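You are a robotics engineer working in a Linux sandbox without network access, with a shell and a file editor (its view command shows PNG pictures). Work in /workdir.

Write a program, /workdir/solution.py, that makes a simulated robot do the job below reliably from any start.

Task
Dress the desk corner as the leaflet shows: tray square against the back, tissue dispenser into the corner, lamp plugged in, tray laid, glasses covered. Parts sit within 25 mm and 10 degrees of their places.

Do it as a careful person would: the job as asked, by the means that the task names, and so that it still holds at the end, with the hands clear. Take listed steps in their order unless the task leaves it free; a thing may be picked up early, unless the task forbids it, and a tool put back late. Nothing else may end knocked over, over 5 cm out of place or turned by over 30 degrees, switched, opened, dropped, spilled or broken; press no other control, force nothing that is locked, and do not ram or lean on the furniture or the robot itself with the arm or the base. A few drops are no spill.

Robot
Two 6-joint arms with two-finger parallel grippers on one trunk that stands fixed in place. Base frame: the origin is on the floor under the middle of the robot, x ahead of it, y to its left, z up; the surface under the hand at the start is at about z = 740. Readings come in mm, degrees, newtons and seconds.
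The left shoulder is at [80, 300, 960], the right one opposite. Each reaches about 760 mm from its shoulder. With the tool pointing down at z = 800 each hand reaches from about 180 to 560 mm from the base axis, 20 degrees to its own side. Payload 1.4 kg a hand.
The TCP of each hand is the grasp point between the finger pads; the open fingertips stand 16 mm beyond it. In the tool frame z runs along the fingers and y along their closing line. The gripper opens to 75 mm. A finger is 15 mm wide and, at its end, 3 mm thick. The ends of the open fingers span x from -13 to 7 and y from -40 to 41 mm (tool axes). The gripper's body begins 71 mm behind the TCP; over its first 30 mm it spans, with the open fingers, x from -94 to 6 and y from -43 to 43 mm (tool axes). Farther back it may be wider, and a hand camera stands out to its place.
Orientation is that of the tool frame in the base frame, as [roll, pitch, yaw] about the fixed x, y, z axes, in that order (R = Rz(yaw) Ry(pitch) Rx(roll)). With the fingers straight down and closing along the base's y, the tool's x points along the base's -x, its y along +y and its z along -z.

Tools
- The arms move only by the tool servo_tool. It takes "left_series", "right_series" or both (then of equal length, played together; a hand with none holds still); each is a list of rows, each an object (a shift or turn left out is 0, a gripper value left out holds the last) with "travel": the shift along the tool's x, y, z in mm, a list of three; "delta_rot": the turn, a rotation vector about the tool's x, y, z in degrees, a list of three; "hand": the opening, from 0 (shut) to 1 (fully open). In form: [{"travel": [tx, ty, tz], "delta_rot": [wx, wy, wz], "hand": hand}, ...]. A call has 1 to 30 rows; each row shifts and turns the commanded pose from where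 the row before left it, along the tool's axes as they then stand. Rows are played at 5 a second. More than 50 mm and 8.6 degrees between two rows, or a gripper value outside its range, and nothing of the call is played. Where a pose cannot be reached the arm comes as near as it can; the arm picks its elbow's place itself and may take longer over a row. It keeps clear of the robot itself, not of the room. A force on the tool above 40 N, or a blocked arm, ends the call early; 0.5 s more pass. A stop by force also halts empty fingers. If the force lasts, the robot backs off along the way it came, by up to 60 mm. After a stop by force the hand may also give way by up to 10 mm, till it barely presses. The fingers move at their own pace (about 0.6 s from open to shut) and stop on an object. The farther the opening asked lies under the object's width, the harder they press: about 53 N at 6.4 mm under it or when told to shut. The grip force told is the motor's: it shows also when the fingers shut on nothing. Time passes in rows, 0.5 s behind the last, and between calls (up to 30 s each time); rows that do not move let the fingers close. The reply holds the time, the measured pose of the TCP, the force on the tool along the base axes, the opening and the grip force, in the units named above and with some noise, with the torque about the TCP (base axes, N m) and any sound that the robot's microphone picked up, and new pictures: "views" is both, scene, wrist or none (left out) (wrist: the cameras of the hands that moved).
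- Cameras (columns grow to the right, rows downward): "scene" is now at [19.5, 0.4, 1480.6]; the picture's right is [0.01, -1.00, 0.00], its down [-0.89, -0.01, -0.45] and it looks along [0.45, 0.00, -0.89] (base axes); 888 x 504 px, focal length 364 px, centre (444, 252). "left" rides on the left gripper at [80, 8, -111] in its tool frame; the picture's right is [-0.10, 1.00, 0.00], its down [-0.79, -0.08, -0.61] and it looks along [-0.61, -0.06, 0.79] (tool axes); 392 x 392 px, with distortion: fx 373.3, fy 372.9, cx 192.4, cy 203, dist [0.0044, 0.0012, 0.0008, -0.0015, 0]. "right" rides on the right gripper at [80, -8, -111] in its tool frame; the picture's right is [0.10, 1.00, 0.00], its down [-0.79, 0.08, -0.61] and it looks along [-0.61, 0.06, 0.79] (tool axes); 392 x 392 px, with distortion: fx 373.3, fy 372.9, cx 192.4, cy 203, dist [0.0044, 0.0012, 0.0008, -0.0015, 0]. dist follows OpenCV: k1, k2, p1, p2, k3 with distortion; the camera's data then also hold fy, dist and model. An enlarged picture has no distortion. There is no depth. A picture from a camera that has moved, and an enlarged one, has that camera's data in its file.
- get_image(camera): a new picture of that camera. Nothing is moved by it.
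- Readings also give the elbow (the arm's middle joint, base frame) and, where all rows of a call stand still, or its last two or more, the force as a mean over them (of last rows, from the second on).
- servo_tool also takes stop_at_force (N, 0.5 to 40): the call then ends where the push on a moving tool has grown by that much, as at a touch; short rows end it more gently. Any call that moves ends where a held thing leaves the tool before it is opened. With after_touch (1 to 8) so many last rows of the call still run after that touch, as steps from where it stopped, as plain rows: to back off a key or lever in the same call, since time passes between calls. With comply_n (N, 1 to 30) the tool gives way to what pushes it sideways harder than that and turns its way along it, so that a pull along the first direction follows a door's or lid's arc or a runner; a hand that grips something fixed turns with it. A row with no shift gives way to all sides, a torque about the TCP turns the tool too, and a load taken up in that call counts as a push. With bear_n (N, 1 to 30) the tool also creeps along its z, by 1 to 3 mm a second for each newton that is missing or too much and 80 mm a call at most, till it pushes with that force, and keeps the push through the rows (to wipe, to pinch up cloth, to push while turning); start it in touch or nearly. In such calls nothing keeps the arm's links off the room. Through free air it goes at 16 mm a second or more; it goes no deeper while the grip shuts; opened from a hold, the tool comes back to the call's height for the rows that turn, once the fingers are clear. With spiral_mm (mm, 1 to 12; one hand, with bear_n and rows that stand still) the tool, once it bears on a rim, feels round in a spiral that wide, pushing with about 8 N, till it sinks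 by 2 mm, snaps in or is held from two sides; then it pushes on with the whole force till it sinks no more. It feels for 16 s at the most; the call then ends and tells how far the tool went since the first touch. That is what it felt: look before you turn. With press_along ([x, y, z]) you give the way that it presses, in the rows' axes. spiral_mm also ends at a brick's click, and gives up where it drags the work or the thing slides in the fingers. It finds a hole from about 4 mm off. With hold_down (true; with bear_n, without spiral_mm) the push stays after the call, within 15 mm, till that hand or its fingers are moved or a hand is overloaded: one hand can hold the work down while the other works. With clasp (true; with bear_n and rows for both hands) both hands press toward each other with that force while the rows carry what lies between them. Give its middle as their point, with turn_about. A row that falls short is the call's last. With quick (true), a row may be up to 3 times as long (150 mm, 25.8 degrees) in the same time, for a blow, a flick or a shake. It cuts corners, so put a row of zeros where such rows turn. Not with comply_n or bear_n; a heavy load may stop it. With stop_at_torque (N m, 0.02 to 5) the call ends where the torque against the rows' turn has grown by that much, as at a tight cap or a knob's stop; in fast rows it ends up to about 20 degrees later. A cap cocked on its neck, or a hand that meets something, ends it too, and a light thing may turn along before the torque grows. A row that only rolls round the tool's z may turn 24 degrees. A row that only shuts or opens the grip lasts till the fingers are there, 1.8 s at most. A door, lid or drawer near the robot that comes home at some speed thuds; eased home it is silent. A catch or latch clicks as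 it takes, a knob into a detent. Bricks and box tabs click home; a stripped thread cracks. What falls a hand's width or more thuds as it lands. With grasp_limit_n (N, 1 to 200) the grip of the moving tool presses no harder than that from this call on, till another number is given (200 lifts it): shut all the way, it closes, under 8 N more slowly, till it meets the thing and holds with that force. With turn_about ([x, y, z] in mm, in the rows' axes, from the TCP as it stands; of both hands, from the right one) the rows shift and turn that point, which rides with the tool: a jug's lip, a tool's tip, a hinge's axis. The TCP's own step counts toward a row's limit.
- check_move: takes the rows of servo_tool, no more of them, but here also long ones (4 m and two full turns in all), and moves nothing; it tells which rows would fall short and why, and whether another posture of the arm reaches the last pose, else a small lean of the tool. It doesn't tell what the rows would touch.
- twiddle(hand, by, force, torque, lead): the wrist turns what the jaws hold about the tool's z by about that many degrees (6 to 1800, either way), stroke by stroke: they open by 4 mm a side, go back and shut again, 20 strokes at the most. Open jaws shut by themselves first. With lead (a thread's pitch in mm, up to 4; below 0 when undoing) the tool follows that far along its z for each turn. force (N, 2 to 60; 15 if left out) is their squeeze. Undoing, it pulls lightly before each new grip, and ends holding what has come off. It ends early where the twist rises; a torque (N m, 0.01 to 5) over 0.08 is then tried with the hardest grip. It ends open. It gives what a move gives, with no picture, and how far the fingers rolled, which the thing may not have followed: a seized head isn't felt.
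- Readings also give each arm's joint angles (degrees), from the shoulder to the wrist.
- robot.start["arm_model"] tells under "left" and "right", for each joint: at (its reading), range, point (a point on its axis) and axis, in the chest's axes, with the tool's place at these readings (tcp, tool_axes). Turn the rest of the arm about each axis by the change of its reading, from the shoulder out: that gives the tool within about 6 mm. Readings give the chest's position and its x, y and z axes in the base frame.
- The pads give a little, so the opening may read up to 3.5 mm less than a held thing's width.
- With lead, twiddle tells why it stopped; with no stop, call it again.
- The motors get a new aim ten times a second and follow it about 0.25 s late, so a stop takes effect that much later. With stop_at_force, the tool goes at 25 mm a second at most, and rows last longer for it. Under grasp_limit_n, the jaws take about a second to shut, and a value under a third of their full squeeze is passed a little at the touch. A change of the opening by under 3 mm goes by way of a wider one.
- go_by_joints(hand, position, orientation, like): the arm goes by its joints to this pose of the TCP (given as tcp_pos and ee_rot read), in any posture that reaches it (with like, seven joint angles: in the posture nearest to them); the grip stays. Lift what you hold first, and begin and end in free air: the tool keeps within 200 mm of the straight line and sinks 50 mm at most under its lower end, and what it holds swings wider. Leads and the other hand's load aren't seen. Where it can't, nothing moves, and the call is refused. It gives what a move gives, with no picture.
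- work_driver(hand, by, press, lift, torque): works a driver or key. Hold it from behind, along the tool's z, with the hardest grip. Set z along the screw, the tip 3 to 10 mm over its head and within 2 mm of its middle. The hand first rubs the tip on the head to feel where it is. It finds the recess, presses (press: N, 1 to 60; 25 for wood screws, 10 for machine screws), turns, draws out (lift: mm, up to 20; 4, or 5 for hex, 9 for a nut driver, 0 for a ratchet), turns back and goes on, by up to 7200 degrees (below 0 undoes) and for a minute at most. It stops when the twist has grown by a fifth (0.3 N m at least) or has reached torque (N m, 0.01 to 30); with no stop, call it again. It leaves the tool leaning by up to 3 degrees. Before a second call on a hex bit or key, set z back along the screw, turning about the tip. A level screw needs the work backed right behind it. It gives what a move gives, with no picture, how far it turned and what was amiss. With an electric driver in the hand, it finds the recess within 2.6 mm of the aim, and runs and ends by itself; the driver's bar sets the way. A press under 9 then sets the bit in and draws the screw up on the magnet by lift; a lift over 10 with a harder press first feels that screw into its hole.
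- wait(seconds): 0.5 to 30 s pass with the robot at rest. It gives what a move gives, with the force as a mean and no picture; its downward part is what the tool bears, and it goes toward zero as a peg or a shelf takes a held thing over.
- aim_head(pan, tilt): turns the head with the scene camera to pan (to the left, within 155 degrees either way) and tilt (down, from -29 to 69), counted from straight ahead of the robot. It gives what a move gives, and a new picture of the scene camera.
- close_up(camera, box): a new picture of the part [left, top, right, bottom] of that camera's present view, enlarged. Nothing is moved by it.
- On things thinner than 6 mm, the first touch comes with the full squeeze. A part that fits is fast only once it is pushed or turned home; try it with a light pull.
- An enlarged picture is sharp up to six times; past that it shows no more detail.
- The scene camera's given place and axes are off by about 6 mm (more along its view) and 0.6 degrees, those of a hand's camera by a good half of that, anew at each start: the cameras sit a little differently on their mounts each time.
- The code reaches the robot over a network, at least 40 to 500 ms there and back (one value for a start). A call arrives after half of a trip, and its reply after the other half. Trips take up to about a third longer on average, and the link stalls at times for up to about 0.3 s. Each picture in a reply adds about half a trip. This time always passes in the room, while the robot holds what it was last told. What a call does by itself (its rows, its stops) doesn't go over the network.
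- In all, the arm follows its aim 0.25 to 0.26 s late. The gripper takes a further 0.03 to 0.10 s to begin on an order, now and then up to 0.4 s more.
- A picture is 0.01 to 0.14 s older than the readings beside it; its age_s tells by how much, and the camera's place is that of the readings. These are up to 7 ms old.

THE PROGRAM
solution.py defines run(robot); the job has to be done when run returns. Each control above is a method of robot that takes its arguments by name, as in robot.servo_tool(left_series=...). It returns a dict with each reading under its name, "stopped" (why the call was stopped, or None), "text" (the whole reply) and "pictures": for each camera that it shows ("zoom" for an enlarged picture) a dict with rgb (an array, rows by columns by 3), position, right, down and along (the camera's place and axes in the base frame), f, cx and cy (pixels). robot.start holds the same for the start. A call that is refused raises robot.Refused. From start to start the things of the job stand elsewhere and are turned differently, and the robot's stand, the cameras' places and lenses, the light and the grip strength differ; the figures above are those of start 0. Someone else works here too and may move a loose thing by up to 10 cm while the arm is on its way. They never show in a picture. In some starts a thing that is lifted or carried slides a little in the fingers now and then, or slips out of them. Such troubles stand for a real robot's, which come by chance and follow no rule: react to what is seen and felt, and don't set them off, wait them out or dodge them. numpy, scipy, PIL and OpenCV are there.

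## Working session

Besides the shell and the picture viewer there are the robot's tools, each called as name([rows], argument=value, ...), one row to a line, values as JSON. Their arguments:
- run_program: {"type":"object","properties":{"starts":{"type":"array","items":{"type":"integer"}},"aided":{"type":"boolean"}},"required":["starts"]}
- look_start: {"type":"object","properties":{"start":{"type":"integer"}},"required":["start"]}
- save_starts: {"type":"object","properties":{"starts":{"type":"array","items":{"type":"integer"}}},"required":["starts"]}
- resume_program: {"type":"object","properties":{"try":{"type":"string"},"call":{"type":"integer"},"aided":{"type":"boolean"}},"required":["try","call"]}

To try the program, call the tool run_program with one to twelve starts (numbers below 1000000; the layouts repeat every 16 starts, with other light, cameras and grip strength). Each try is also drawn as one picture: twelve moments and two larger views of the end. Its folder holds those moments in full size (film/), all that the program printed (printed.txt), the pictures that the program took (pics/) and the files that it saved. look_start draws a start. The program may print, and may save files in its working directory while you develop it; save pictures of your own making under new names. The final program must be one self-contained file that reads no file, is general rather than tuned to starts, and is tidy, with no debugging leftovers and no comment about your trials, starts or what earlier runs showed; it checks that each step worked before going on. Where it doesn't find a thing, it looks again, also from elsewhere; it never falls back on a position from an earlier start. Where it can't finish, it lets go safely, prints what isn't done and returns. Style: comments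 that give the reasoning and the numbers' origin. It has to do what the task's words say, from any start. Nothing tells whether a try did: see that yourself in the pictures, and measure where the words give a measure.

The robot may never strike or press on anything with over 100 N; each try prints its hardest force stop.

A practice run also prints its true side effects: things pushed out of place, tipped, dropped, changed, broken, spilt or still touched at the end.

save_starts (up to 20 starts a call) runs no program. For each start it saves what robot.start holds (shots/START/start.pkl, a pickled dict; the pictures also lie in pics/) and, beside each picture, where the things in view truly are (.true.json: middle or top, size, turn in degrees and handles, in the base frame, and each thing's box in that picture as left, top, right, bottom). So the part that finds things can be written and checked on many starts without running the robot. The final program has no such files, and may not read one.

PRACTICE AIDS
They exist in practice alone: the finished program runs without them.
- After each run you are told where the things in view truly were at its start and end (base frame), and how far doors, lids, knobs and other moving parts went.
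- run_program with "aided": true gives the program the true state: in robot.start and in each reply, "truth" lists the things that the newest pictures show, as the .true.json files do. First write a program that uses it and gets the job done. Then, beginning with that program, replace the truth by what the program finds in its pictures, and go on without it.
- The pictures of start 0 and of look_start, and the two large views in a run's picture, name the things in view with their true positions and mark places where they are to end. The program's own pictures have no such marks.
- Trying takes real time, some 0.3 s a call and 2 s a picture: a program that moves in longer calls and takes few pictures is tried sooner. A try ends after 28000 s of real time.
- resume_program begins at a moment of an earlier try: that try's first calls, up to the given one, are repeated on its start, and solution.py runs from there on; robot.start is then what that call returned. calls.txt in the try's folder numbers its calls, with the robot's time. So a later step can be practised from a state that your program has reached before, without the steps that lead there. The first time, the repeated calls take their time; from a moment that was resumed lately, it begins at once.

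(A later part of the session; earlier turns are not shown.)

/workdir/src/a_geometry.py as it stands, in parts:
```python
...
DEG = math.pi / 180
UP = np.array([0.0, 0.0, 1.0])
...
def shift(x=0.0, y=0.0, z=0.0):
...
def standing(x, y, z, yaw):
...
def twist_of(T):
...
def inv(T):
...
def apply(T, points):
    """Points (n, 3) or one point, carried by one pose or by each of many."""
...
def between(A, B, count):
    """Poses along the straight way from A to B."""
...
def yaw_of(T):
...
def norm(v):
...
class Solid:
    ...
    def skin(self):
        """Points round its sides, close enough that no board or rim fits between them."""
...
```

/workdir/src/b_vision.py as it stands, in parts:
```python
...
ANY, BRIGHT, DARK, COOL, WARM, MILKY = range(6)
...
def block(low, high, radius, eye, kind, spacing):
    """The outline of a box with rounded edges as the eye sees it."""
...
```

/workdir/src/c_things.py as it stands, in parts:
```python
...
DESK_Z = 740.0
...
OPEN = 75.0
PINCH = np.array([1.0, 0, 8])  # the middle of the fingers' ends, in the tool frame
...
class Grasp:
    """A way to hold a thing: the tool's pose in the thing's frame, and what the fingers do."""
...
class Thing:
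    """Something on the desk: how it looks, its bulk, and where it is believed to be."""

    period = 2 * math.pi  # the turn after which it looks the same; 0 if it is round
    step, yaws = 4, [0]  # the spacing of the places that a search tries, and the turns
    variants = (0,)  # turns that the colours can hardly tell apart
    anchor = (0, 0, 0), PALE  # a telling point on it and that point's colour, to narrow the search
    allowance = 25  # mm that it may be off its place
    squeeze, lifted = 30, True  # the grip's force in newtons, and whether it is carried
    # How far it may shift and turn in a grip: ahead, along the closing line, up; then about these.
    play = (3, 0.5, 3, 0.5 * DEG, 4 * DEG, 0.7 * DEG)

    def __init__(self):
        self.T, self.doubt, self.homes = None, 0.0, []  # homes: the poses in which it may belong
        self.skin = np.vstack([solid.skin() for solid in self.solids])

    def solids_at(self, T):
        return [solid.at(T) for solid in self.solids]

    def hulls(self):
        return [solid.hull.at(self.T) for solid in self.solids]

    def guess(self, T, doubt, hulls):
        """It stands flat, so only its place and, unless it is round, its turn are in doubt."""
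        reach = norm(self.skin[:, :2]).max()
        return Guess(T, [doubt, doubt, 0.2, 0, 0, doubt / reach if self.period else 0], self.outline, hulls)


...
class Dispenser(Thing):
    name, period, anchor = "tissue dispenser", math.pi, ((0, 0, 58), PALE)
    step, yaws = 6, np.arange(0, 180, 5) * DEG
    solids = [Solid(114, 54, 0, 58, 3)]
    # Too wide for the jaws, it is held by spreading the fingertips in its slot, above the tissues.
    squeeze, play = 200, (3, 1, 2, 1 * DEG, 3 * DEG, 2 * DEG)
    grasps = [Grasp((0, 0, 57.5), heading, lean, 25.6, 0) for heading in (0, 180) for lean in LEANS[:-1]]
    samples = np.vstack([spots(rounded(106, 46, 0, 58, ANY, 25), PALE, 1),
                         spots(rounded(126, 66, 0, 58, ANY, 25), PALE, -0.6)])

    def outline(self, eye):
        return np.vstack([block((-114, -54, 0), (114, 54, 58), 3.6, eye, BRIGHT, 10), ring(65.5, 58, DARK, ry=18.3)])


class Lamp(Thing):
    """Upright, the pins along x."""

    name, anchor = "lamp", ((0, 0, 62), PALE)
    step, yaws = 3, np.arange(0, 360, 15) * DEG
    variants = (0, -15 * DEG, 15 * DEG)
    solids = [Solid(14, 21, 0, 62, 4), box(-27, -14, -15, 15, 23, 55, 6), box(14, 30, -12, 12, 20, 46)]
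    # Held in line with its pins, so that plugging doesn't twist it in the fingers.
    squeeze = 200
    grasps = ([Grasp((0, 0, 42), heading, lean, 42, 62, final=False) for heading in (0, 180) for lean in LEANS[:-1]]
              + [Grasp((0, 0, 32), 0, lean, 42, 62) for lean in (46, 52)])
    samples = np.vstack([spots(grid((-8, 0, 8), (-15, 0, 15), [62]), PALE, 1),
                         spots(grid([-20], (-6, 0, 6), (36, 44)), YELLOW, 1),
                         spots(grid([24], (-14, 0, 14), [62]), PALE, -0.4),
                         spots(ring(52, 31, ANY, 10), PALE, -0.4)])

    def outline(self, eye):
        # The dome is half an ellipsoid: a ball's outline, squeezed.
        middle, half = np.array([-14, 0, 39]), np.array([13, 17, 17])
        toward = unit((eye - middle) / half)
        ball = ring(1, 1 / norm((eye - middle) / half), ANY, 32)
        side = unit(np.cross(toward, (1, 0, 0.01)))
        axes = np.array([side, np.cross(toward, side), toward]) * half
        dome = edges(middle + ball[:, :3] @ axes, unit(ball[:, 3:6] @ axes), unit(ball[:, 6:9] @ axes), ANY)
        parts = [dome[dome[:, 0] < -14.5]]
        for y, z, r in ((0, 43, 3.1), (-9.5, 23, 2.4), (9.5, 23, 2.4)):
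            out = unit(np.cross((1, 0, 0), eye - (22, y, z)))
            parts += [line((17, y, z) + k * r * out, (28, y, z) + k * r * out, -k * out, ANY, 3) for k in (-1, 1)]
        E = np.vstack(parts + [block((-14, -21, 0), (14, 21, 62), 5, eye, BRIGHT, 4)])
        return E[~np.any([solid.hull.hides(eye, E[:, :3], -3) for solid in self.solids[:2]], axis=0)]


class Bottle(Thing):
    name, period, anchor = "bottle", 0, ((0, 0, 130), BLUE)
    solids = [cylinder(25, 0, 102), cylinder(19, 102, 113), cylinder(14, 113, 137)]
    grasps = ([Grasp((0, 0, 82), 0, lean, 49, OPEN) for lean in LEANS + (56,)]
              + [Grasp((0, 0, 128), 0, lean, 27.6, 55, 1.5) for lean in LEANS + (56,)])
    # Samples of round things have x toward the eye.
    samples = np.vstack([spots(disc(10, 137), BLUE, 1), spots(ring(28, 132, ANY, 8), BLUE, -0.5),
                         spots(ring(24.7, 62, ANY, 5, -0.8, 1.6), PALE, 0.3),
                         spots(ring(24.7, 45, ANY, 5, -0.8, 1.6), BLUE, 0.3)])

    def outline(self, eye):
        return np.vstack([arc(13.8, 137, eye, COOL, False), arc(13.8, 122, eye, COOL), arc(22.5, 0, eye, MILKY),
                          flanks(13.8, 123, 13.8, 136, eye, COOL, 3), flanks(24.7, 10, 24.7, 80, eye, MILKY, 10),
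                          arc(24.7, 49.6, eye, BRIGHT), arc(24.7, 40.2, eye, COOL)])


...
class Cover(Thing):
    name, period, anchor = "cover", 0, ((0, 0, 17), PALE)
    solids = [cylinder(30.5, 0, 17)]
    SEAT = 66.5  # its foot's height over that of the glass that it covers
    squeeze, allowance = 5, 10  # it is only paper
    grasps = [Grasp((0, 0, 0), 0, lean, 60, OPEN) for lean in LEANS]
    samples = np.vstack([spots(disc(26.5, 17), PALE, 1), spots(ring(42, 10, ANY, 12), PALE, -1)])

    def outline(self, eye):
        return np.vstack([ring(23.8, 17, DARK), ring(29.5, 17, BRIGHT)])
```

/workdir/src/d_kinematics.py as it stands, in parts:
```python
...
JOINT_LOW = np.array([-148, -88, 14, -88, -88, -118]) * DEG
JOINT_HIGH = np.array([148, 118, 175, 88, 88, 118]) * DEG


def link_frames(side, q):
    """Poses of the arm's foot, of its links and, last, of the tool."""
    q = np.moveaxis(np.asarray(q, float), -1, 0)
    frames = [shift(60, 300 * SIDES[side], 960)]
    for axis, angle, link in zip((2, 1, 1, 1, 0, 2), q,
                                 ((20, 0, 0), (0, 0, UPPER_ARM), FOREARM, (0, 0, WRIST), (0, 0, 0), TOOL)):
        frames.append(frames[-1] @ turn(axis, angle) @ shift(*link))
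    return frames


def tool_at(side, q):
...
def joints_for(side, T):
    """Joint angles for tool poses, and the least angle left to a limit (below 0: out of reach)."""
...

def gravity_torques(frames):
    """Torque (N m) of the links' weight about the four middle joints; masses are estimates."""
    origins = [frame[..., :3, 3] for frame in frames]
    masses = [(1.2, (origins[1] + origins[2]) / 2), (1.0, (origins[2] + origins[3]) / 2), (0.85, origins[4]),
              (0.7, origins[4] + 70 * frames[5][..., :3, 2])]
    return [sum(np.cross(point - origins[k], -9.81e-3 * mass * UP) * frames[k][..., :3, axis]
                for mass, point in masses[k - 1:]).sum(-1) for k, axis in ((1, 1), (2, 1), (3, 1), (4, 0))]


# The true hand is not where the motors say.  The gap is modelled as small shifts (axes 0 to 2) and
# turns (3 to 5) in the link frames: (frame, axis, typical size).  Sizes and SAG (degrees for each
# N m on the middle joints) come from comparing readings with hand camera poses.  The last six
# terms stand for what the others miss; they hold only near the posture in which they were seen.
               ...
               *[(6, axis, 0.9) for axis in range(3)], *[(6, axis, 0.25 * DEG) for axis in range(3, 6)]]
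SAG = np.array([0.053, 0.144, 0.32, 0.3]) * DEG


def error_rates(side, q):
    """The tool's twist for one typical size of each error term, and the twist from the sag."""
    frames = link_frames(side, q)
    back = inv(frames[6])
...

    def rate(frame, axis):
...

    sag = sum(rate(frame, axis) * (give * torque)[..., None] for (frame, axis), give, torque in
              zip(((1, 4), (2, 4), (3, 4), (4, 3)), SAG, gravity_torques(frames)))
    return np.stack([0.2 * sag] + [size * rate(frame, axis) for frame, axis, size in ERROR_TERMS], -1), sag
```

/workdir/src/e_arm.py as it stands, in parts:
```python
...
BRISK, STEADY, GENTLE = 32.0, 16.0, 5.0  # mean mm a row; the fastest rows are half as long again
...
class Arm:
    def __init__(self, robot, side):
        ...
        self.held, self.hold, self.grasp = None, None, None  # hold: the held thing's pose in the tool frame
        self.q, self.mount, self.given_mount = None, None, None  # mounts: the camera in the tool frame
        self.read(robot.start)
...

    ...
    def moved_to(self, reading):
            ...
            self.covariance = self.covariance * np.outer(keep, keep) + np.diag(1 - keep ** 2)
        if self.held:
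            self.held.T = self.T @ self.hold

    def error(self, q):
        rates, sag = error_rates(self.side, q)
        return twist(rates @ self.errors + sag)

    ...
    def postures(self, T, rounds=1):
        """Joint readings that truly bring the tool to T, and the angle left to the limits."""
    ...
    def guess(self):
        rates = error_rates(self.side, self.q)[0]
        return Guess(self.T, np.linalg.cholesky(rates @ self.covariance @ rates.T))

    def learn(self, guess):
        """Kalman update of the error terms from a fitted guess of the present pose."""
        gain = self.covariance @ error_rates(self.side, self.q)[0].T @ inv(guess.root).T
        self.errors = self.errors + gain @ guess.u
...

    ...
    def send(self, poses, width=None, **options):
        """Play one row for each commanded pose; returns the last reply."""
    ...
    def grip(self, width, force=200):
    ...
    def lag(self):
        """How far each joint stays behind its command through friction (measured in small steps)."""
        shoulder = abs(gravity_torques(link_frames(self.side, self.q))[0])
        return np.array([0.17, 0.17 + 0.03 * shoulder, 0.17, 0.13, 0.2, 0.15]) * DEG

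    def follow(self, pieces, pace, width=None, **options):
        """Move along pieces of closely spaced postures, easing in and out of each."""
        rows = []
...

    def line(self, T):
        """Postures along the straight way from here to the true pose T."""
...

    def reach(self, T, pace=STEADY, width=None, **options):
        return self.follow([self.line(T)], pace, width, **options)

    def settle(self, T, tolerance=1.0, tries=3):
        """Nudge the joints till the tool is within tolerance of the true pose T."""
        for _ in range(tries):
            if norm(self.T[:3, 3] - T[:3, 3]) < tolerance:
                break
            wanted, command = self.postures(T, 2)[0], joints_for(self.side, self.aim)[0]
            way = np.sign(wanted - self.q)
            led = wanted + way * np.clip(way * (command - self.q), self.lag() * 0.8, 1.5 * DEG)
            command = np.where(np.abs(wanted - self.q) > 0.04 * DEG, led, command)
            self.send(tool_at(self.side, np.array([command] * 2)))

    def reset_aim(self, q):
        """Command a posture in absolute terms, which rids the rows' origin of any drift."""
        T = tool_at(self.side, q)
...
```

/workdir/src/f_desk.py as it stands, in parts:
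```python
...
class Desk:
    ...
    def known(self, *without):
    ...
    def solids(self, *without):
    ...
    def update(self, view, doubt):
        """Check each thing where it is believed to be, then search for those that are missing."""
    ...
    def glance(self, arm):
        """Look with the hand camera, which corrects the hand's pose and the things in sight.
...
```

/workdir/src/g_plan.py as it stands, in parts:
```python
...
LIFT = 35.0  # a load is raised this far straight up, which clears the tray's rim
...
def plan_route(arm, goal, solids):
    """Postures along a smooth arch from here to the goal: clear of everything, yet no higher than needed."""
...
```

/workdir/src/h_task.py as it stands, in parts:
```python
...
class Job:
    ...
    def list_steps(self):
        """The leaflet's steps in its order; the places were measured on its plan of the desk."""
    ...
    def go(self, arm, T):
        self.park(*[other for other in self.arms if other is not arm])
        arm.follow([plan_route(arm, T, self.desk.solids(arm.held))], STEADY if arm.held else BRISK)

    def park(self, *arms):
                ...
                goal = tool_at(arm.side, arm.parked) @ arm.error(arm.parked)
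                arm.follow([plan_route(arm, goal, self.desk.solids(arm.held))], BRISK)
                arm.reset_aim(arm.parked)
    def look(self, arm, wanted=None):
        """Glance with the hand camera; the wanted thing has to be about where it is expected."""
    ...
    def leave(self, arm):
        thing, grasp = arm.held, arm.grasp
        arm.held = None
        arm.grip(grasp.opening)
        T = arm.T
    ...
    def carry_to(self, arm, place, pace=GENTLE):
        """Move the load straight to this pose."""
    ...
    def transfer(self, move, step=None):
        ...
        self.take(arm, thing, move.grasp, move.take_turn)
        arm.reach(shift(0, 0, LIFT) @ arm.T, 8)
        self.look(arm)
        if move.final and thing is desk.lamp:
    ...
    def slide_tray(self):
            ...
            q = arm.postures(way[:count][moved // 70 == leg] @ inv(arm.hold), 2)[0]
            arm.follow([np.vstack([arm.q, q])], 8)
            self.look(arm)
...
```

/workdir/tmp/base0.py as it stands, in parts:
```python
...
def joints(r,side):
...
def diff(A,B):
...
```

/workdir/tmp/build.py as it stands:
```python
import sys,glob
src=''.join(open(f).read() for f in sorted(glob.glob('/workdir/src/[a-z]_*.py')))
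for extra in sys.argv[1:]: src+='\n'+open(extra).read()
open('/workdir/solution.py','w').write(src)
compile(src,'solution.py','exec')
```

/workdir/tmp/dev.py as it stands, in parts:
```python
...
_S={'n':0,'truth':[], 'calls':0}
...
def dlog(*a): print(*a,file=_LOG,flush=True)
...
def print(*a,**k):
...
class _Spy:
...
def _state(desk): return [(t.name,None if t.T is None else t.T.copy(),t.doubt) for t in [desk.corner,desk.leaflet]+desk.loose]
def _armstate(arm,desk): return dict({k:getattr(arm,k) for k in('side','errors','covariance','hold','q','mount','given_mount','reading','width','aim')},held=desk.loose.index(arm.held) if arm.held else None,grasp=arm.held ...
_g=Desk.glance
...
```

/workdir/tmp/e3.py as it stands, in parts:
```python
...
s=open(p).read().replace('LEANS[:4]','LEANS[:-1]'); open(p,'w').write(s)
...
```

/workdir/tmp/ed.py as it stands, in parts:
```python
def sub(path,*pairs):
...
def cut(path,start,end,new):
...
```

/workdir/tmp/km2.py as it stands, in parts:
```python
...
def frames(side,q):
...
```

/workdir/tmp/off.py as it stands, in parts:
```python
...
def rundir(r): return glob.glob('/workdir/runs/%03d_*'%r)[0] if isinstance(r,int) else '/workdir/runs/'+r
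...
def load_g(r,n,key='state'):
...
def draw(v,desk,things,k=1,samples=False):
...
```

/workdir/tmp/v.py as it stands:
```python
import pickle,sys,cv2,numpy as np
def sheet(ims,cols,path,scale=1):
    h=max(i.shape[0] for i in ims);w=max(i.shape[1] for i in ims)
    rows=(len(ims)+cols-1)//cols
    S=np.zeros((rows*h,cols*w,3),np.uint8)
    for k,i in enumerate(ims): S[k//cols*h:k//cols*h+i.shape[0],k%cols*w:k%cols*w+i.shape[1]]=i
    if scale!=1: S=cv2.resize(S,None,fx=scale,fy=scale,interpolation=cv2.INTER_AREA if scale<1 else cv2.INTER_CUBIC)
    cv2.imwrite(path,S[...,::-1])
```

View /workdir/tmp/a.png

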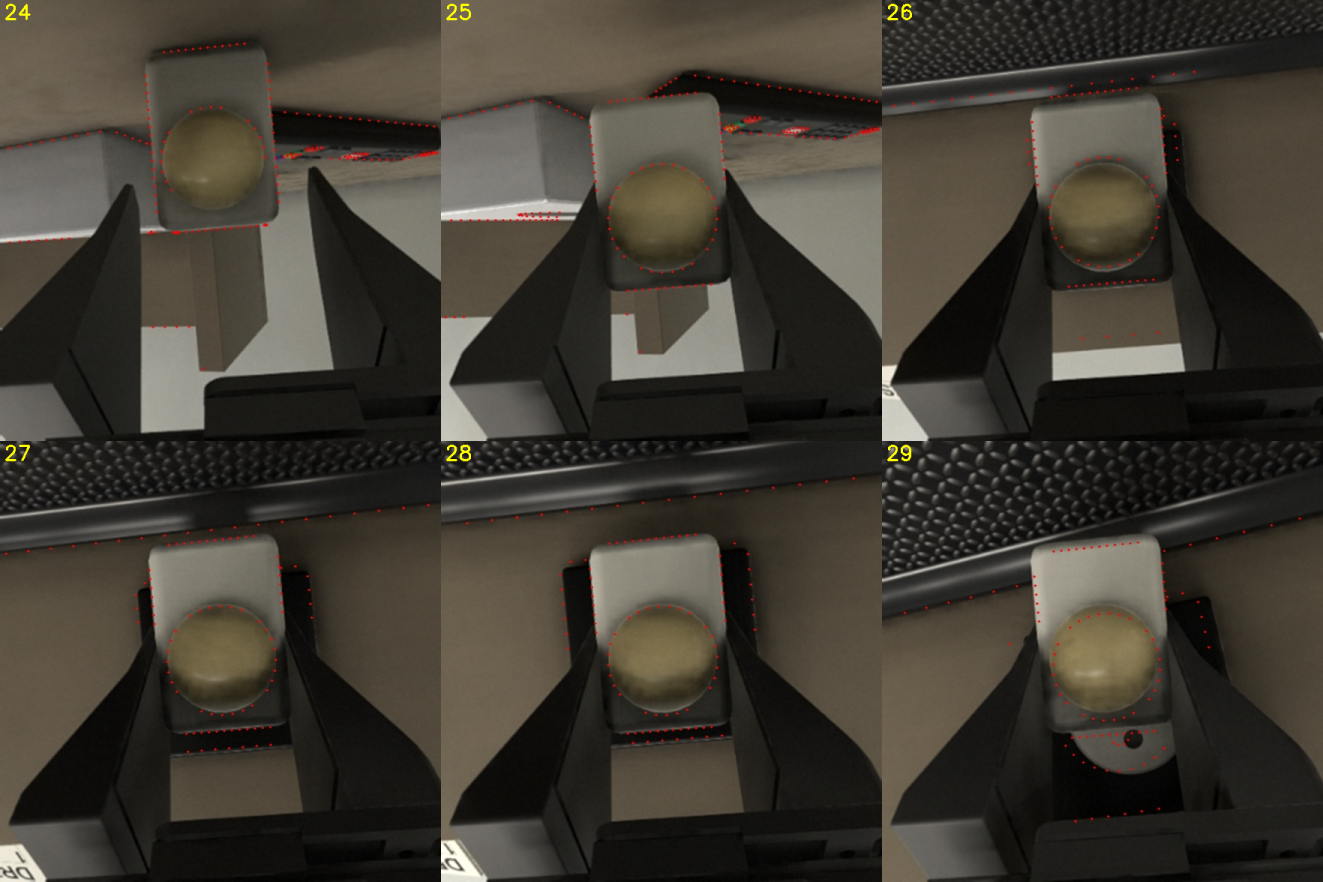

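```bash
cd /workdir; sed -n 130,142p runs/016_start3/calls.txt | cut -c1-200
cat > tmp/x1.py <<'EOF'
def _restore(robot,path):
    G=_pk.load(open(path,'rb')); r=robot.wait(seconds=.5); robot.start=r
    job=Job(robot); d=job.desk
    for t,(n,T,doubt) in zip([d.corner,d.leaflet]+d.loose,G['state']): t.T,t.doubt=T,doubt
    d.wood=G['wood']; a=[a for a in job.arms if a.side==G['arm']['side']][0]
    a.__dict__.update(G['arm'])
    if a.held is not None: a.held=d.loose[a.held]; a.grasp=a.held.grasps[a.grasp]
    job.list_steps()
    return job,a
def jac(side,q):
    F=link_frames(side,q); p=F[6][:3,3]
    ax=[F[0][:3,2],F[1][:3,1],F[2][:3,1],F[3][:3,1],F[4][:3,0],F[5][:3,2]]
    return np.array([np.r_[np.cross(a,p-f[:3,3])/1000,a] for a,f in zip(ax,F)]).T
def run(robot):
    robot=_Spy(robot)
    job,arm=_restore(robot,'/workdir/runs/016_start3/g028.pkl')
    home=job.steps[2].home; rec=[]
    def note(tag):
        r=_S['reply']; W=np.r_[r['left_wrist_force'],r['left_wrist_torque']]
        c=joints_for('left',arm.aim)[0]; tau=jac('left',arm.q).T@W
        rec.append((tag,c,arm.q,W,tau))
        dlog(tag,'dq',np.round((c-arm.q)/DEG,2).tolist(),'tau',np.round(tau,2).tolist(),'F',W[:3],'lamp',twist_of(inv(home)@arm.held.T)*(1,1,1,57,57,57))
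    T=shift(-14,70,0)@home
    job.carry_to(arm,shift(-24,70,0)@home); note('free')
    job.carry_to(arm,shift(-9,70,0)@home); arm.settle(shift(-9,70,0)@home@inv(arm.hold),.5); note('near')
    q0=arm.q.copy()
    K0=np.array([80,80,80,15,15,15.])
    for F in [(2,0,0),(4,0,0),(6,0,0),(9,0,0),(9,2,0),(9,-2,0),(9,0,2),(9,0,-2),(12,0,0),(6,0,0),(3,0,0),(0,0,0)]:
        tip=apply(arm.held.T,(30,0,31))-arm.T[:3,3]
        W=np.r_[F,np.cross(tip/1000,F)]
        c=q0+jac('left',q0).T@W/K0
        arm.send(np.concatenate([between(arm.aim,tool_at('left',c),4)[1:],[tool_at('left',c)]*3])); note(str(F))
        if F in [(9,0,0),(12,0,0)]: job.look(arm)
    job.look(arm)
    _pk.dump(rec,open('rec.pkl','wb'))
EOF
python3 tmp/build.py tmp/dev.py tmp/x1.py
```

```text
130 254.7 s servo_tool
131 254.8 s get_image
132 257.0 s servo_tool
133 257.2 s get_image
134 259.2 s servo_tool
135 260.3 s servo_tool
136 261.3 s servo_tool
137 262.4 s servo_tool
138 262.5 s get_image
139 281.6 s servo_tool
140 281.8 s get_image
141 283.0 s servo_tool
142 284.0 s servo_tool
```

resume_program(try="016_start3", call=137, aided=true)

```text
start 3: the program ran to its end; ended at 295 s after 21 calls; force stops 0; side effects: hk glow is still touched; picture: runs/017_start3/film.png
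truly, at the start (base frame, mm): guest tray middle [391.0, -9.0, 749.0], turned -95.0 degrees; tissue dispenser middle [359.0, 296.0, 769.0], turned -31.0 degrees; mini water bottle middle [421.0, -245.0, 808.0], turned -174.0 degrees; small tumbler middle [377.0, -492.0, 781.0], turned 132.0 degrees; glass cover middle [281.0, -263.0, 748.0], turned 105.0 degrees; mini water bottle middle [504.0, -350.0, 808.0], turned -107.0 degrees; small tumbler middle [384.0, -408.0, 781.0], turned -176.0 degrees; glass cover middle [291.0, -394.0, 748.0], turned -94.0 degrees; television handset middle [419.0, 492.0, 749.0], turned -49.0 degrees; plug-in lamp middle [279.0, 452.0, 771.0], turned -105.0 degrees
truly, at the end (base frame, mm): guest tray middle [425.0, -17.0, 749.0], turned -91.0 degrees; tissue dispenser middle [446.0, 319.0, 769.0], turned 0.0 degrees; mini water bottle middle [421.0, -245.0, 808.0], turned -174.0 degrees; small tumbler middle [377.0, -492.0, 781.0], turned 132.0 degrees; glass cover middle [281.0, -263.0, 748.0], turned 105.0 degrees; mini water bottle middle [504.0, -350.0, 808.0], turned -107.0 degrees; small tumbler middle [384.0, -408.0, 781.0], turned -176.0 degrees; glass cover middle [291.0, -394.0, 748.0], turned -94.0 degrees; plug-in lamp middle [529.0, 62.0, 821.0], turned -90.0 degrees
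```

```bash
cd /workdir; cat runs/017_start3/dev.txt | cut -c1-250; python3 - <<'EOF'
import pickle,numpy as np
np.set_printoptions(linewidth=200,suppress=True,precision=2)
R=pickle.load(open('runs/017_start3/rec.pkl','rb'))
dq=np.array([r[1]-r[2] for r in R]); tau=np.array([r[4] for r in R])
for j in range(6):
    p=np.polyfit(dq[:,j],tau[:,j],1); print(j,p,np.std(np.polyval(p,dq[:,j])-tau[:,j]))
EOF
```

```text
free dq [-0.05, -0.67, 0.07, -0.54, -0.32, -0.01] tau [-0.5, 0.55, -1.21, -0.66, 0.39, -0.15] F [ 4.9 -3.9 -2.6] lamp [-26.3  72.4  -3.2   0.2   0.7  -0.2]
near dq [-0.15, -0.51, -0.02, -0.56, -0.37, -0.17] tau [-0.48, 0.98, -1.39, -0.81, 0.48, -0.2] F [ 6.8 -4.8 -3.8] lamp [-7.1 68.7  2.9 -0.3 -0.4 -0. ]
(2, 0, 0) dq [0.21, -0.18, -0.31, -1.39, -0.37, -0.01] tau [0.14, -0.13, 0.62, 0.28, -0.15, -0.01] F [-2.5  1.6  0.7] lamp [-6.7 70.1  2.7 -0.2 -0.3  0.1]
(4, 0, 0) dq [0.52, -0.38, -0.71, -2.42, -0.74, -0.2] tau [-0.97, 0.36, 0.54, 0.25, 0.22, -0.08] F [-2.2 -1.1 -0.5] lamp [-6.1 70.6  2.8 -0.  -0.4  0.1]
(6, 0, 0) dq [0.77, -0.51, -1.01, -3.76, -1.3, -0.11] tau [-0.53, 0.52, 1.48, 0.74, 0.01, -0.06] F [-4.7  1.1 -0.1] lamp [-5.8 70.8  3.  -0.2 -0.3  0.1]
(9, 0, 0) dq [1.21, -0.68, -1.51, -5.69, -1.86, 0.07] tau [-1.3, 1.31, 2.14, 1.1, 0.28, -0.02] F [-5.8  0.1 -1.4] lamp [-5.2 71.4  3.7 -0.3 -0.3  0.4]
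#11 g001 l [524.  58. 830.] d [ 3.2 -1.   1.1] [-0.1 -0.2  0.3] n83 sh0.96 u4.2 *lam:-0.4/0.9/0.9(2,-2,-1,0d tilt91) des:1.0/1.0/0.5 tra:0.8/1.0/0.1(0,-2,-0,1d)
(9, 2, 0) dq [1.83, -0.54, -1.38, -4.8, -3.27, 0.24] tau [-2.78, 1.31, 1.83, 0.89, 0.83, -0.2] F [-6.3 -2.8 -1.8] lamp [-6.1 70.6  0.9  0.2 -0.2  0.2]
(9, -2, 0) dq [0.5, -0.77, -1.55, -6.91, -0.59, -0.04] tau [-0.47, 1.81, 2.86, 1.45, -0.01, 0.02] F [-6.3  2.  -2.1] lamp [-6.4 68.8  1.5  0.  -0.   0. ]
(9, 0, 2) dq [1.18, -1.4, -1.78, -7.53, -2.24, 0.17] tau [-1.81, 1.78, 2.58, 1.32, 0.53, -0.09] F [-6.7 -0.5 -2.2] lamp [-5.8 69.5  2.1  0.1 -0.1  0.2]
(9, 0, -2) dq [1.16, 0.07, -0.71, -4.96, -1.65, 0.2] tau [-1.62, 0.31, 1.41, 0.79, 0.29, -0.01] F [-6.  -0.5  0.6] lamp [-6.9 69.7  0.9  0.1  0.2  0.1]
(12, 0, 0) dq [1.58, -0.86, -1.93, -7.85, -2.64, 0.3] tau [-2.25, 1.17, 2.68, 1.42, 0.47, -0.07] F [-9.1 -0.3 -0.5] lamp [-5.8 70.   1.7 -0.1 -0.   0.3]
#17 g002 l [524.  59. 830.] d [ 1.3  0.6 -0.1] [-0.  -0.1  0. ] n79 sh1.00 u2.7 *lam:0.1/0.9/0.9(2,-1,-1,0d tilt91) des:1.0/1.0/0.5 tra:-0.5/1.0/0.1(-0,-2,-0,1d)
(6, 0, 0) dq [0.67, -0.46, -1.08, -3.78, -1.48, 0.08] tau [-1.05, 0.41, 1.52, 0.8, 0.22, -0.0] F [-5.5  0.7  0.3] lamp [-7.9 68.6 -0.3 -0.   0.6 -0.1]
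(3, 0, 0) dq [0.23, -0.21, -0.62, -1.88, -0.88, 0.06] tau [-0.14, 0.38, 0.6, 0.32, 0.05, 0.01] F [-1.3  0.4 -0.4] lamp [-8.6 68.2 -0.7 -0.   0.6 -0.2]
(0, 0, 0) dq [-0.06, -0.04, -0.44, -0.04, -0.24, -0.12] tau [-0.55, 0.0, -0.53, -0.29, 0.25, -0.09] F [ 1.3 -1.9 -0.5] lamp [-11.8  68.2  -3.5   0.4   0.9  -0.5]
#21 g003 l [519.  58. 826.] d [-0.   2.4  0.1] [-0.   0.  -0.2] n75 sh0.88 u4.0 *lam:0.0/0.9/1.0(-0,-4,-1,-1d tilt91) des:1.0/1.0/0.5 tra:0.0/0.4/0.1X(-0,-2,-0,1d)
0 [-68.36  -0.2 ] 0.3581910993314122
1 [-78.86   0.07] 0.3405662896553833
2 [-116.5    -0.81] 0.44455551941110977
3 [-14.77  -0.42] 0.24262750263742075
4 [-9.93  0.06] 0.18981928602874842
5 [ 2.23 -0.07] 0.07067164117558661
```

```bash
cd /workdir/tmp
cat > w.py <<'EOF'
from off import *
np.set_printoptions(precision=2)
M=pickle.load(open(rundir(16)+'/mov.pkl','rb'))
K=np.array([80,80,80,10,10,10.])
def jac(side,q):
    F=link_frames(side,q); p=F[6][:3,3]
    ax=[F[0][:3,2],F[1][:3,1],F[2][:3,1],F[3][:3,1],F[4][:3,0],F[5][:3,2]]
    return np.array([np.r_[np.cross(a,p-f[:3,3])/1000,a] for a,f in zip(ax,F)]).T
for m in M:
    if m['held'] and len(m['c'])>4:
        d=m['c'][-1]-m['q']; J=jac(m['side'],m['q']); way=np.sign(m['q']-m['q0'])
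        lag=np.array([.17,.35,.17,.13,.2,.15])*DEG
        tau=(d-way*lag)*K; w=1/(lag*K)
        F=np.linalg.lstsq(J[:3].T*w[:,None],tau*w,rcond=None)[0]
        print(m['n'],m['side'][0],m['held'][:6],len(m['c']),'dq',d/DEG,'Jz',J[2,1:5],'Fz',round((J[2]*w)@(tau*w)/((J[2]*w)@(J[2]*w)),2),'F',F)
EOF
python3 w.py
```

```text
59 r tray 11 dq [-0.76  1.18 -0.75 -0.52 -2.36 -1.06] Jz [-0.35 -0.17  0.04  0.03] Fz -3.57 F [-0.81  1.08 -1.05]
61 r tray 6 dq [-0.89  0.97 -0.54 -1.39 -2.24 -1.19] Jz [-0.35 -0.17  0.04  0.03] Fz -5.9 F [-0.31  1.22 -2.26]
82 l tissue 7 dq [ 0.11 -0.84 -0.48  0.71 -0.31  0.03] Jz [-0.28 -0.18  0.04 -0.02] Fz 2.76 F [-0.02  0.41  2.32]
84 l tissue 21 dq [ 0.12 -0.56 -0.26  0.61 -0.1  -0.01] Jz [-0.35 -0.19  0.05 -0.  ] Fz 1.88 F [-0.   -0.05  1.86]
86 l tissue 7 dq [ 0.01 -0.29  0.14  0.44 -0.04 -0.07] Jz [-0.35 -0.18  0.04  0.  ] Fz 2.08 F [-0.18  0.3   1.42]
90 l tissue 6 dq [ 0.3   0.72  0.47 -0.48 -0.25 -0.21] Jz [-0.35 -0.18  0.04 -0.  ] Fz -1.59 F [-0.07  0.06 -1.85]
91 l tissue 10 dq [ 0.59  0.67  0.04 -1.15 -0.47  0.37] Jz [-0.37 -0.18  0.05 -0.  ] Fz -4.11 F [ 0.49  0.83 -2.11]
127 l lamp 7 dq [ 0.03 -0.38 -0.08  0.05  0.08  0.12] Jz [-0.22 -0.21 -0.05  0.09] Fz 0.36 F [-0.25  0.04  0.68]
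130 l lamp 49 dq [ 0.17  0.45 -0.82  0.48  0.06 -0.47] Jz [-0.48 -0.32 -0.13 -0.06] Fz -0.62 F [ 0.33 -0.04 -0.95]
132 l lamp 7 dq [-0.03  0.33 -0.56  0.27 -0.26 -0.2 ] Jz [-0.51 -0.34 -0.13 -0.05] Fz 0.01 F [-1.08  0.37  1.43]
134 l lamp 6 dq [ 0.25  0.16 -0.21 -0.46 -0.28  0.07] Jz [-0.52 -0.34 -0.13 -0.05] Fz 0.42 F [ 0.29 -0.07  0.08]
257 r bottle 7 dq [ 0.09 -1.09 -0.97 -0.74  0.03  0.06] Jz [-0.41 -0.31 -0.09 -0.  ] Fz 1.81 F [-0.92  0.16  3.86]
260 r bottle 34 dq [ 0.29  1.49 -1.13 -1.42 -0.92  0.24] Jz [-0.56 -0.33 -0.08  0.01] Fz 2.89 F [0.16 1.38 0.42]
262 r bottle 8 dq [ 0.39  1.74  0.86 -2.03 -1.92  0.81] Jz [-0.57 -0.35 -0.1   0.01] Fz 2.1 F [ 1.88  3.78 -5.79]
266 r bottle 13 dq [ 0.4   3.01  0.79  0.67 -1.52  0.62] Jz [-0.58 -0.36 -0.11  0.01] Fz -1.88 F [ 0.74  2.61 -6.04]
286 l tray 10 dq [ 0.83  1.02 -1.08 -1.34  2.63  2.2 ] Jz [-0.36 -0.17  0.04 -0.03] Fz -5.95 F [-0.41 -1.55 -1.09]
288 l tray 9 dq [ 0.69  0.83 -0.84 -2.07  2.64  3.26] Jz [-0.36 -0.17  0.04 -0.03] Fz -7.79 F [ 0.26 -1.61 -1.89]
310 l tray 9 dq [ 0.66  0.87 -0.81 -1.34  2.55  1.5 ] Jz [-0.36 -0.17  0.04 -0.03] Fz -6.13 F [-0.62 -1.56 -1.5 ]
312 l tray 8 dq [ 0.52  0.7  -0.71 -1.88  2.5   2.78] Jz [-0.36 -0.17  0.04 -0.03] Fz -7.28 F [ 0.08 -1.57 -1.74]
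333 l bottle 7 dq [ 0.11 -1.16 -0.86 -0.25 -0.03  0.15] Jz [-0.47 -0.3  -0.05 -0.01] Fz 1.76 F [-0.36  0.25  3.18]
335 l bottle 6 dq [ 0.32 -0.92  0.05 -0.35 -0.73 -0.05] Jz [-0.46 -0.3  -0.06 -0.01] Fz 0.79 F [0.1  0.49 1.14]
337 l bottle 7 dq [ 0.28 -0.42  0.24 -0.49 -0.9   0.2 ] Jz [-0.46 -0.29 -0.06 -0.01] Fz 1.07 F [0.49 0.91 0.88]
341 l bottle 5 dq [-0.06  0.55  0.38 -1.46 -0.45  0.09] Jz [-0.46 -0.29 -0.06 -0.01] Fz 2.67 F [ 1.49 -0.2  -1.85]
363 r bottle 7 dq [ 0.01 -0.82 -0.78 -0.49 -0.1  -0.02] Jz [-0.34 -0.27 -0.05 -0.  ] Fz 2.41 F [-0.08 -0.17  2.81]
365 r bottle 20 dq [-0.1  -0.2  -0.92 -0.33  0.4   0.18] Jz [-0.44 -0.29 -0.05  0.01] Fz 2.12 F [-0.18 -0.21  2.97]
367 r bottle 6 dq [-0.14 -0.43  0.33 -1.45  0.26  0.18] Jz [-0.44 -0.28 -0.05  0.01] Fz 3.4 F [ 0.93  0.32 -0.21]
371 r bottle 5 dq [ 0.08  0.76  0.06 -1.36  0.3  -0.04] Jz [-0.45 -0.28 -0.05  0.01] Fz 2.89 F [ 1.12  0.3  -1.16]
391 l remote 7 dq [ 0.08 -0.92 -0.02  0.06 -0.02 -0.04] Jz [-0.39 -0.19  0.04  0.01] Fz -0.02 F [0.07 0.03 0.29]
394 l remote 47 dq [ 0.23  0.4  -1.16  0.95  0.25 -0.19] Jz [-0.45 -0.22  0.03  0.03] Fz 3.32 F [0.28 0.6  3.57]
396 l remote 7 dq [ 0.24  0.1  -0.28  0.1   0.56  0.14] Jz [-0.45 -0.21  0.03  0.03] Fz 1.64 F [0.26 0.17 2.24]
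400 l remote 6 dq [ 0.    0.57  0.42 -0.3   0.41 -0.06] Jz [-0.45 -0.22  0.03  0.03] Fz -0.64 F [-0.12 -0.17 -0.84]
419 r tumble 7 dq [ 0.04 -0.75 -0.84  0.49  0.16  0.04] Jz [-0.35 -0.23 -0.   -0.  ] Fz 2.95 F [-0.46 -0.26  3.51]
423 r tumble 63 dq [ 0.16 -0.25 -0.08 -0.02 -0.17 -0.25] Jz [-0.49 -0.25 -0.   -0.  ] Fz 0.52 F [0.12 0.03 0.46]
425 r tumble 7 dq [ 0.12  0.01  0.05 -0.12 -0.04 -0.17] Jz [-0.49 -0.25  0.   -0.  ] Fz 0.79 F [-0.03  0.03  0.78]
428 r tumble 5 dq [ 0.14  0.49  0.76 -1.31 -0.07  0.16] Jz [-0.49 -0.25  0.   -0.  ] Fz -1.91 F [ 0.44  0.95 -2.61]
446 r tumble 7 dq [ 0.02 -0.74 -0.41  0.54  0.02  0.06] Jz [-0.32 -0.18  0.05 -0.  ] Fz 1.52 F [0.07 0.05 1.7 ]
449 r tumble 40 dq [-0.08  0.1  -0.53  0.2   0.41 -0.1 ] Jz [-0.35 -0.19  0.04  0.02] Fz 0.94 F [ 0.45 -0.26  1.65]
451 r tumble 8 dq [-0.    0.12  0.02 -0.01  0.42  0.23] Jz [-0.35 -0.18  0.04  0.02] Fz 0.68 F [ 0.14 -0.08  0.88]
455 r tumble 6 dq [ 0.02  0.56  0.61 -0.83  0.22 -0.13] Jz [-0.35 -0.18  0.04  0.02] Fz -2.36 F [ 0.37 -0.45 -2.35]
476 r cover 7 dq [ 0.16 -0.65 -0.06  0.13  0.12  0.11] Jz [-0.23 -0.21 -0.04  0.01] Fz -0.08 F [ 0.01  0.06 -0.02]
479 r cover 53 dq [-0.16  0.04  0.49 -0.64  0.15  0.06] Jz [-0.48 -0.3  -0.05 -0.  ] Fz 1.2 F [ 0.86  0.55 -1.95]
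481 r cover 8 dq [-0.15  0.34  0.16 -0.14  0.06  0.04] Jz [-0.48 -0.3  -0.05 -0.  ] Fz 0.03 F [-0.06  0.05  0.03]
489 r cover 10 dq [-0.1   0.74  0.18 -0.27  0.28 -0.04] Jz [-0.48 -0.3  -0.05 -0.  ] Fz 0.15 F [ 0.5  -0.05 -0.73]
509 r cover 7 dq [ 0.01 -0.03 -0.2  -0.12  0.21 -0.03] Jz [-0.2  -0.13  0.05  0.  ] Fz -0.87 F [ 0.15 -0.47 -0.61]
512 r cover 38 dq [ 0.18 -0.46 -0.02  0.01  0.35 -0.24] Jz [-0.35 -0.2   0.05 -0.01] Fz -0.38 F [ 0.42 -0.51  0.33]
514 r cover 8 dq [ 0.03 -0.07  0.73 -0.65  0.26 -0.22] Jz [-0.35 -0.19  0.05 -0.01] Fz -1.83 F [ 0.01 -0.   -1.78]
522 r cover 9 dq [-0.12  0.7   0.15 -0.46 -0.24 -0.2 ] Jz [-0.35 -0.19  0.04 -0.01] Fz -1.09 F [ 0.07  0.12 -0.65]
```

```bash
cd /workdir; cat > tmp/p.py <<'EOF'
import sys; sys.path.insert(0,'/workdir/tmp')
from ed import *
k='/workdir/src/d_kinematics.py'
sub(k,'''JOINT_HIGH = np.array([148, 118, 175, 88, 88, 118]) * DEG
''','''JOINT_HIGH = np.array([148, 118, 175, 88, 88, 118]) * DEG
JOINT_AXES = (2, 1, 1, 1, 0, 2)
STIFFNESS = np.array([80, 80, 80, 10, 10, 10])  # N m a radian: torque readings against command offsets
NO_LOAD = np.zeros(3), np.zeros(3)  # a load is a force in the base frame and its point in the tool frame
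''','zip((2, 1, 1, 1, 0, 2), q,','zip(JOINT_AXES, q,')
cut(k,'def gravity_torques','# The true hand is not','''def joint_torques(frames, force, point):
    """Torque (N m) about each joint of a force at a point."""
    return np.stack([(np.cross(point - frame[..., :3, 3], force) * frame[..., :3, axis]).sum(-1) / 1000
                     for frame, axis in zip(frames, JOINT_AXES)], -1)


def load_torques(frames, load):
    return joint_torques(frames, load[0], apply(frames[6], load[1]))


def gravity_torques(frames):
    """Torque of the links' weight; each weight is an estimate, borne by so many joints."""
    at = [frame[..., :3, 3] for frame in frames]
    links = [(11.8, (at[1] + at[2]) / 2, 2), (9.8, (at[2] + at[3]) / 2, 3), (8.3, at[4], 4),
             (6.9, apply(frames[5], 70 * UP), 5)]
    return sum(joint_torques(frames, -weight * UP, point) * (np.arange(6) < count) for weight, point, count in links)


''')
sub(k,'N m on the middle joints) come','N m on a joint) come','SAG = np.array([0.053, 0.144, 0.32, 0.3]) * DEG','SAG = np.array([0.1, 0.053, 0.144, 0.32, 0.3, 0.3]) * DEG',
'def error_rates(side, q):','def error_rates(side, q, load):',
'''    sag = sum(rate(frame, axis) * (give * torque)[..., None] for (frame, axis), give, torque in
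              zip(((1, 4), (2, 4), (3, 4), (4, 3)), SAG, gravity_torques(frames)))
''','''    give = SAG * (gravity_torques(frames) + load_torques(frames, load))
    sag = sum(rate(joint, 3 + axis) * give[..., joint, None] for joint, axis in enumerate(JOINT_AXES))
''')
a='/workdir/src/e_arm.py'
sub(a,'''        self.q, self.mount, self.given_mount = None''','''        self.load = NO_LOAD
        self.q, self.mount, self.given_mount = None''',
'''        if self.held:
            self.held.T = self.T @ self.hold

    def error''','''        self.carry_along()

    def carry_along(self):
        if self.held:
            T = self.T @ self.hold
            if not self.held.lifted:  # it stays flat on the desk, however the hand tilts
                pinch = apply(inv(self.hold), PINCH)
                T = standing(*apply(T, pinch)[:2], DESK_Z, yaw_of(T)) @ shift(*-pinch[:2])
            self.held.T = T

    def error''',
'rates, sag = error_rates(self.side, q)','rates, sag = error_rates(self.side, q, self.load)',
'rates = error_rates(self.side, self.q)[0]','rates = error_rates(self.side, self.q, self.load)[0]',
'error_rates(self.side, self.q)[0].T','error_rates(self.side, self.q, self.load)[0].T',
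'''        if self.held:
            self.held.T = self.T @ self.hold

    def view''','''        self.carry_along()

    def view''',
'gravity_torques(link_frames(self.side, self.q))[0])','gravity_torques(link_frames(self.side, self.q))[1])')
cut(a,'    def follow(','    def line(','''    def command(self, q):
        """The command that holds these postures against the load, were there no friction."""
        return q - load_torques(link_frames(self.side, q), self.load) / STIFFNESS

    def follow(self, q, pace, width=None, **options):
        """Move along closely spaced postures, easing in and out."""
        poses = tool_at(self.side, q)
        steps = twist_of(inv(poses[:-1]) @ poses[1:])
        # A row may shift 50 mm and turn 8.6 degrees, so a degree counts as 7 mm.
        way = np.r_[0, np.cumsum(np.maximum(norm(steps[:, :3]), 7 * norm(steps[:, 3:]) / DEG) + 1e-6)]
        t = np.linspace(0, 1, math.ceil(way[-1] / pace) + 2)[1:]
        t = t - 0.3 * np.sin(2 * math.pi * t) / (2 * math.pi) * (1 if pace == BRISK else 2)
        rows = np.stack([np.interp(t * way[-1], way, angles) for angles in q.T], 1)
        lag, commands = self.lag(), self.command(rows)
        extra = joints_for(self.side, self.aim)[0] - self.command(self.q)
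        lead = np.clip(extra, -lag, lag)
        # What the command had beyond friction fades out, so that a change of load comes softly.
        commands += (extra - lead) * np.maximum(1 - np.arange(1, len(rows) + 1) / min(len(rows), 4), 0)[:, None]
        for command, step in zip(commands, np.diff(np.vstack([self.q, rows]), axis=0)):
            lead = np.clip(lead + 4 * step, -lag, lag)  # each joint is led by its lag in the way that it goes
            command += lead
        return self.send(tool_at(self.side, np.vstack([commands, commands[-1]])), width, **options)

''')
sub(a,'self.follow([self.line(T)], pace','self.follow(self.line(T), pace')
cut(a,'    def settle(','    def reset_aim','''    def settle(self, T, tolerance=1.0, tries=3):
        """Nudge the joints till the tool is within tolerance of the true pose T."""
        for _ in range(tries):
            if norm(self.T[:3, 3] - T[:3, 3]) < tolerance:
                break
            wanted, command = self.postures(T, 2)[0], joints_for(self.side, self.aim)[0]
            way, extra = np.sign(wanted - self.q), command - self.command(self.q)
            # A joint that goes on keeps the lead that it has; one that turns back first crosses its friction.
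            led = self.command(wanted) + way * np.clip(way * extra, self.lag() * 0.8, 2.5 * DEG)
            command = np.where(np.abs(wanted - self.q) > 0.04 * DEG, led, command)
            self.send(tool_at(self.side, np.array([command] * 2)))

''')
h='/workdir/src/h_task.py'
sub(h,'arm.follow([plan_route(arm, T, self.desk.solids(arm.held))],','arm.follow(plan_route(arm, T, self.desk.solids(arm.held)),',
'arm.follow([plan_route(arm, goal, self.desk.solids(arm.held))],','arm.follow(plan_route(arm, goal, self.desk.solids(arm.held)),',
'arm.follow([np.vstack([arm.q, q])], 8)','arm.follow(np.vstack([arm.q, q]), 8)',
'        arm.held = None\n        arm.grip(grasp.opening)','        arm.held, arm.load = None, NO_LOAD\n        arm.grip(grasp.opening)',
'''        arm.reach(shift(0, 0, LIFT) @ arm.T, 8)
''','''        above = shift(0, 0, LIFT) @ arm.T
        arm.load = -thing.weight * UP, apply(arm.hold, thing.skin.mean(0))
        arm.reach(above, 8)
''')
c='/workdir/src/c_things.py'
sub(c,'''    squeeze, lifted = 30, True  # the grip's force in newtons, and whether it is carried''','''    squeeze, weight, lifted = 30, 1.0, True  # the grip's force and its weight in newtons; whether it is carried''',
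'squeeze, play = 200, (3, 1, 2,','squeeze, weight, play = 200, 2.0, (3, 1, 2,','    squeeze = 200\n','    squeeze, weight = 200, 0.5\n',
'''    grasps = ([Grasp((0, 0, 82), 0, lean, 49, OPEN)''','''    weight = 2.2
    grasps = ([Grasp((0, 0, 82), 0, lean, 49, OPEN)''','squeeze, allowance = 5, 10 ','squeeze, weight, allowance = 5, 0.0, 10 ',
'block((-14, -21, 0), (14, 21, 62), 5, eye, BRIGHT, 4)','block((-14, -21, 0), (14, 21, 62), 5, eye, ANY, 4)')
d='/workdir/tmp/dev.py'
sub(d,"'reading','width','aim')}","'reading','width','aim','load')}")
EOF
python3 tmp/p.py; cd tmp; cat > l1.py <<'EOF'
from off import *
ims=[]
for n in (24,25,27,28):
    d,a,G=load_g(16,n)
    v,S=d.glance(a)
    t=[x for x in G['truth'] if 'lamp' in x['name']][0]
    print(n,{k.name:(round(s.guess.share,2),s.guess.seen) for k,s in S.items()},apply(d.lamp.T,(1.6,0,31))-t['centre'],twist_of(d.lamp.T)[3:]/DEG,t['tilt'])
    v.rgb=np.clip((v.rgb/255.)**.6*255,0,255).astype(np.uint8)
    ims.append(draw(v,d,d.known(),3)[60:900,250:900])
sheet(ims,4,'/workdir/tmp/a.png',.75)
EOF
python3 l1.py
```

```text
24 {'tissue dispenser': (np.float32(0.77), 26), 'lamp': (np.float32(0.79), 92), 'remote': (np.float32(0.73), 77)} [-1.7 -1.7 -0.2] [  0.    0.  -15.9] 90
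25 {'lamp': (np.float32(0.95), 66), 'tissue dispenser': (np.float32(0.98), 43), 'remote': (np.float32(0.9), 85)} [ 0.7 -1.4 -1.2] [  0.2   3.5 -15.7] 90
27 {'lamp': (np.float32(1.0), 65), 'desk corner': (np.float32(0.81), 16), 'tray': (np.float32(1.0), 19)} [ 2.  -1.6  0.4] [ 0.5  2.3 -0.5] 89
28 {'lamp': (np.float32(0.88), 67), 'desk corner': (np.float32(0.69), 21), 'tray': (np.float32(1.0), 16)} [ 0.9 -1.4 -0.2] [ 0.4  1.8 -0.2] 91
```

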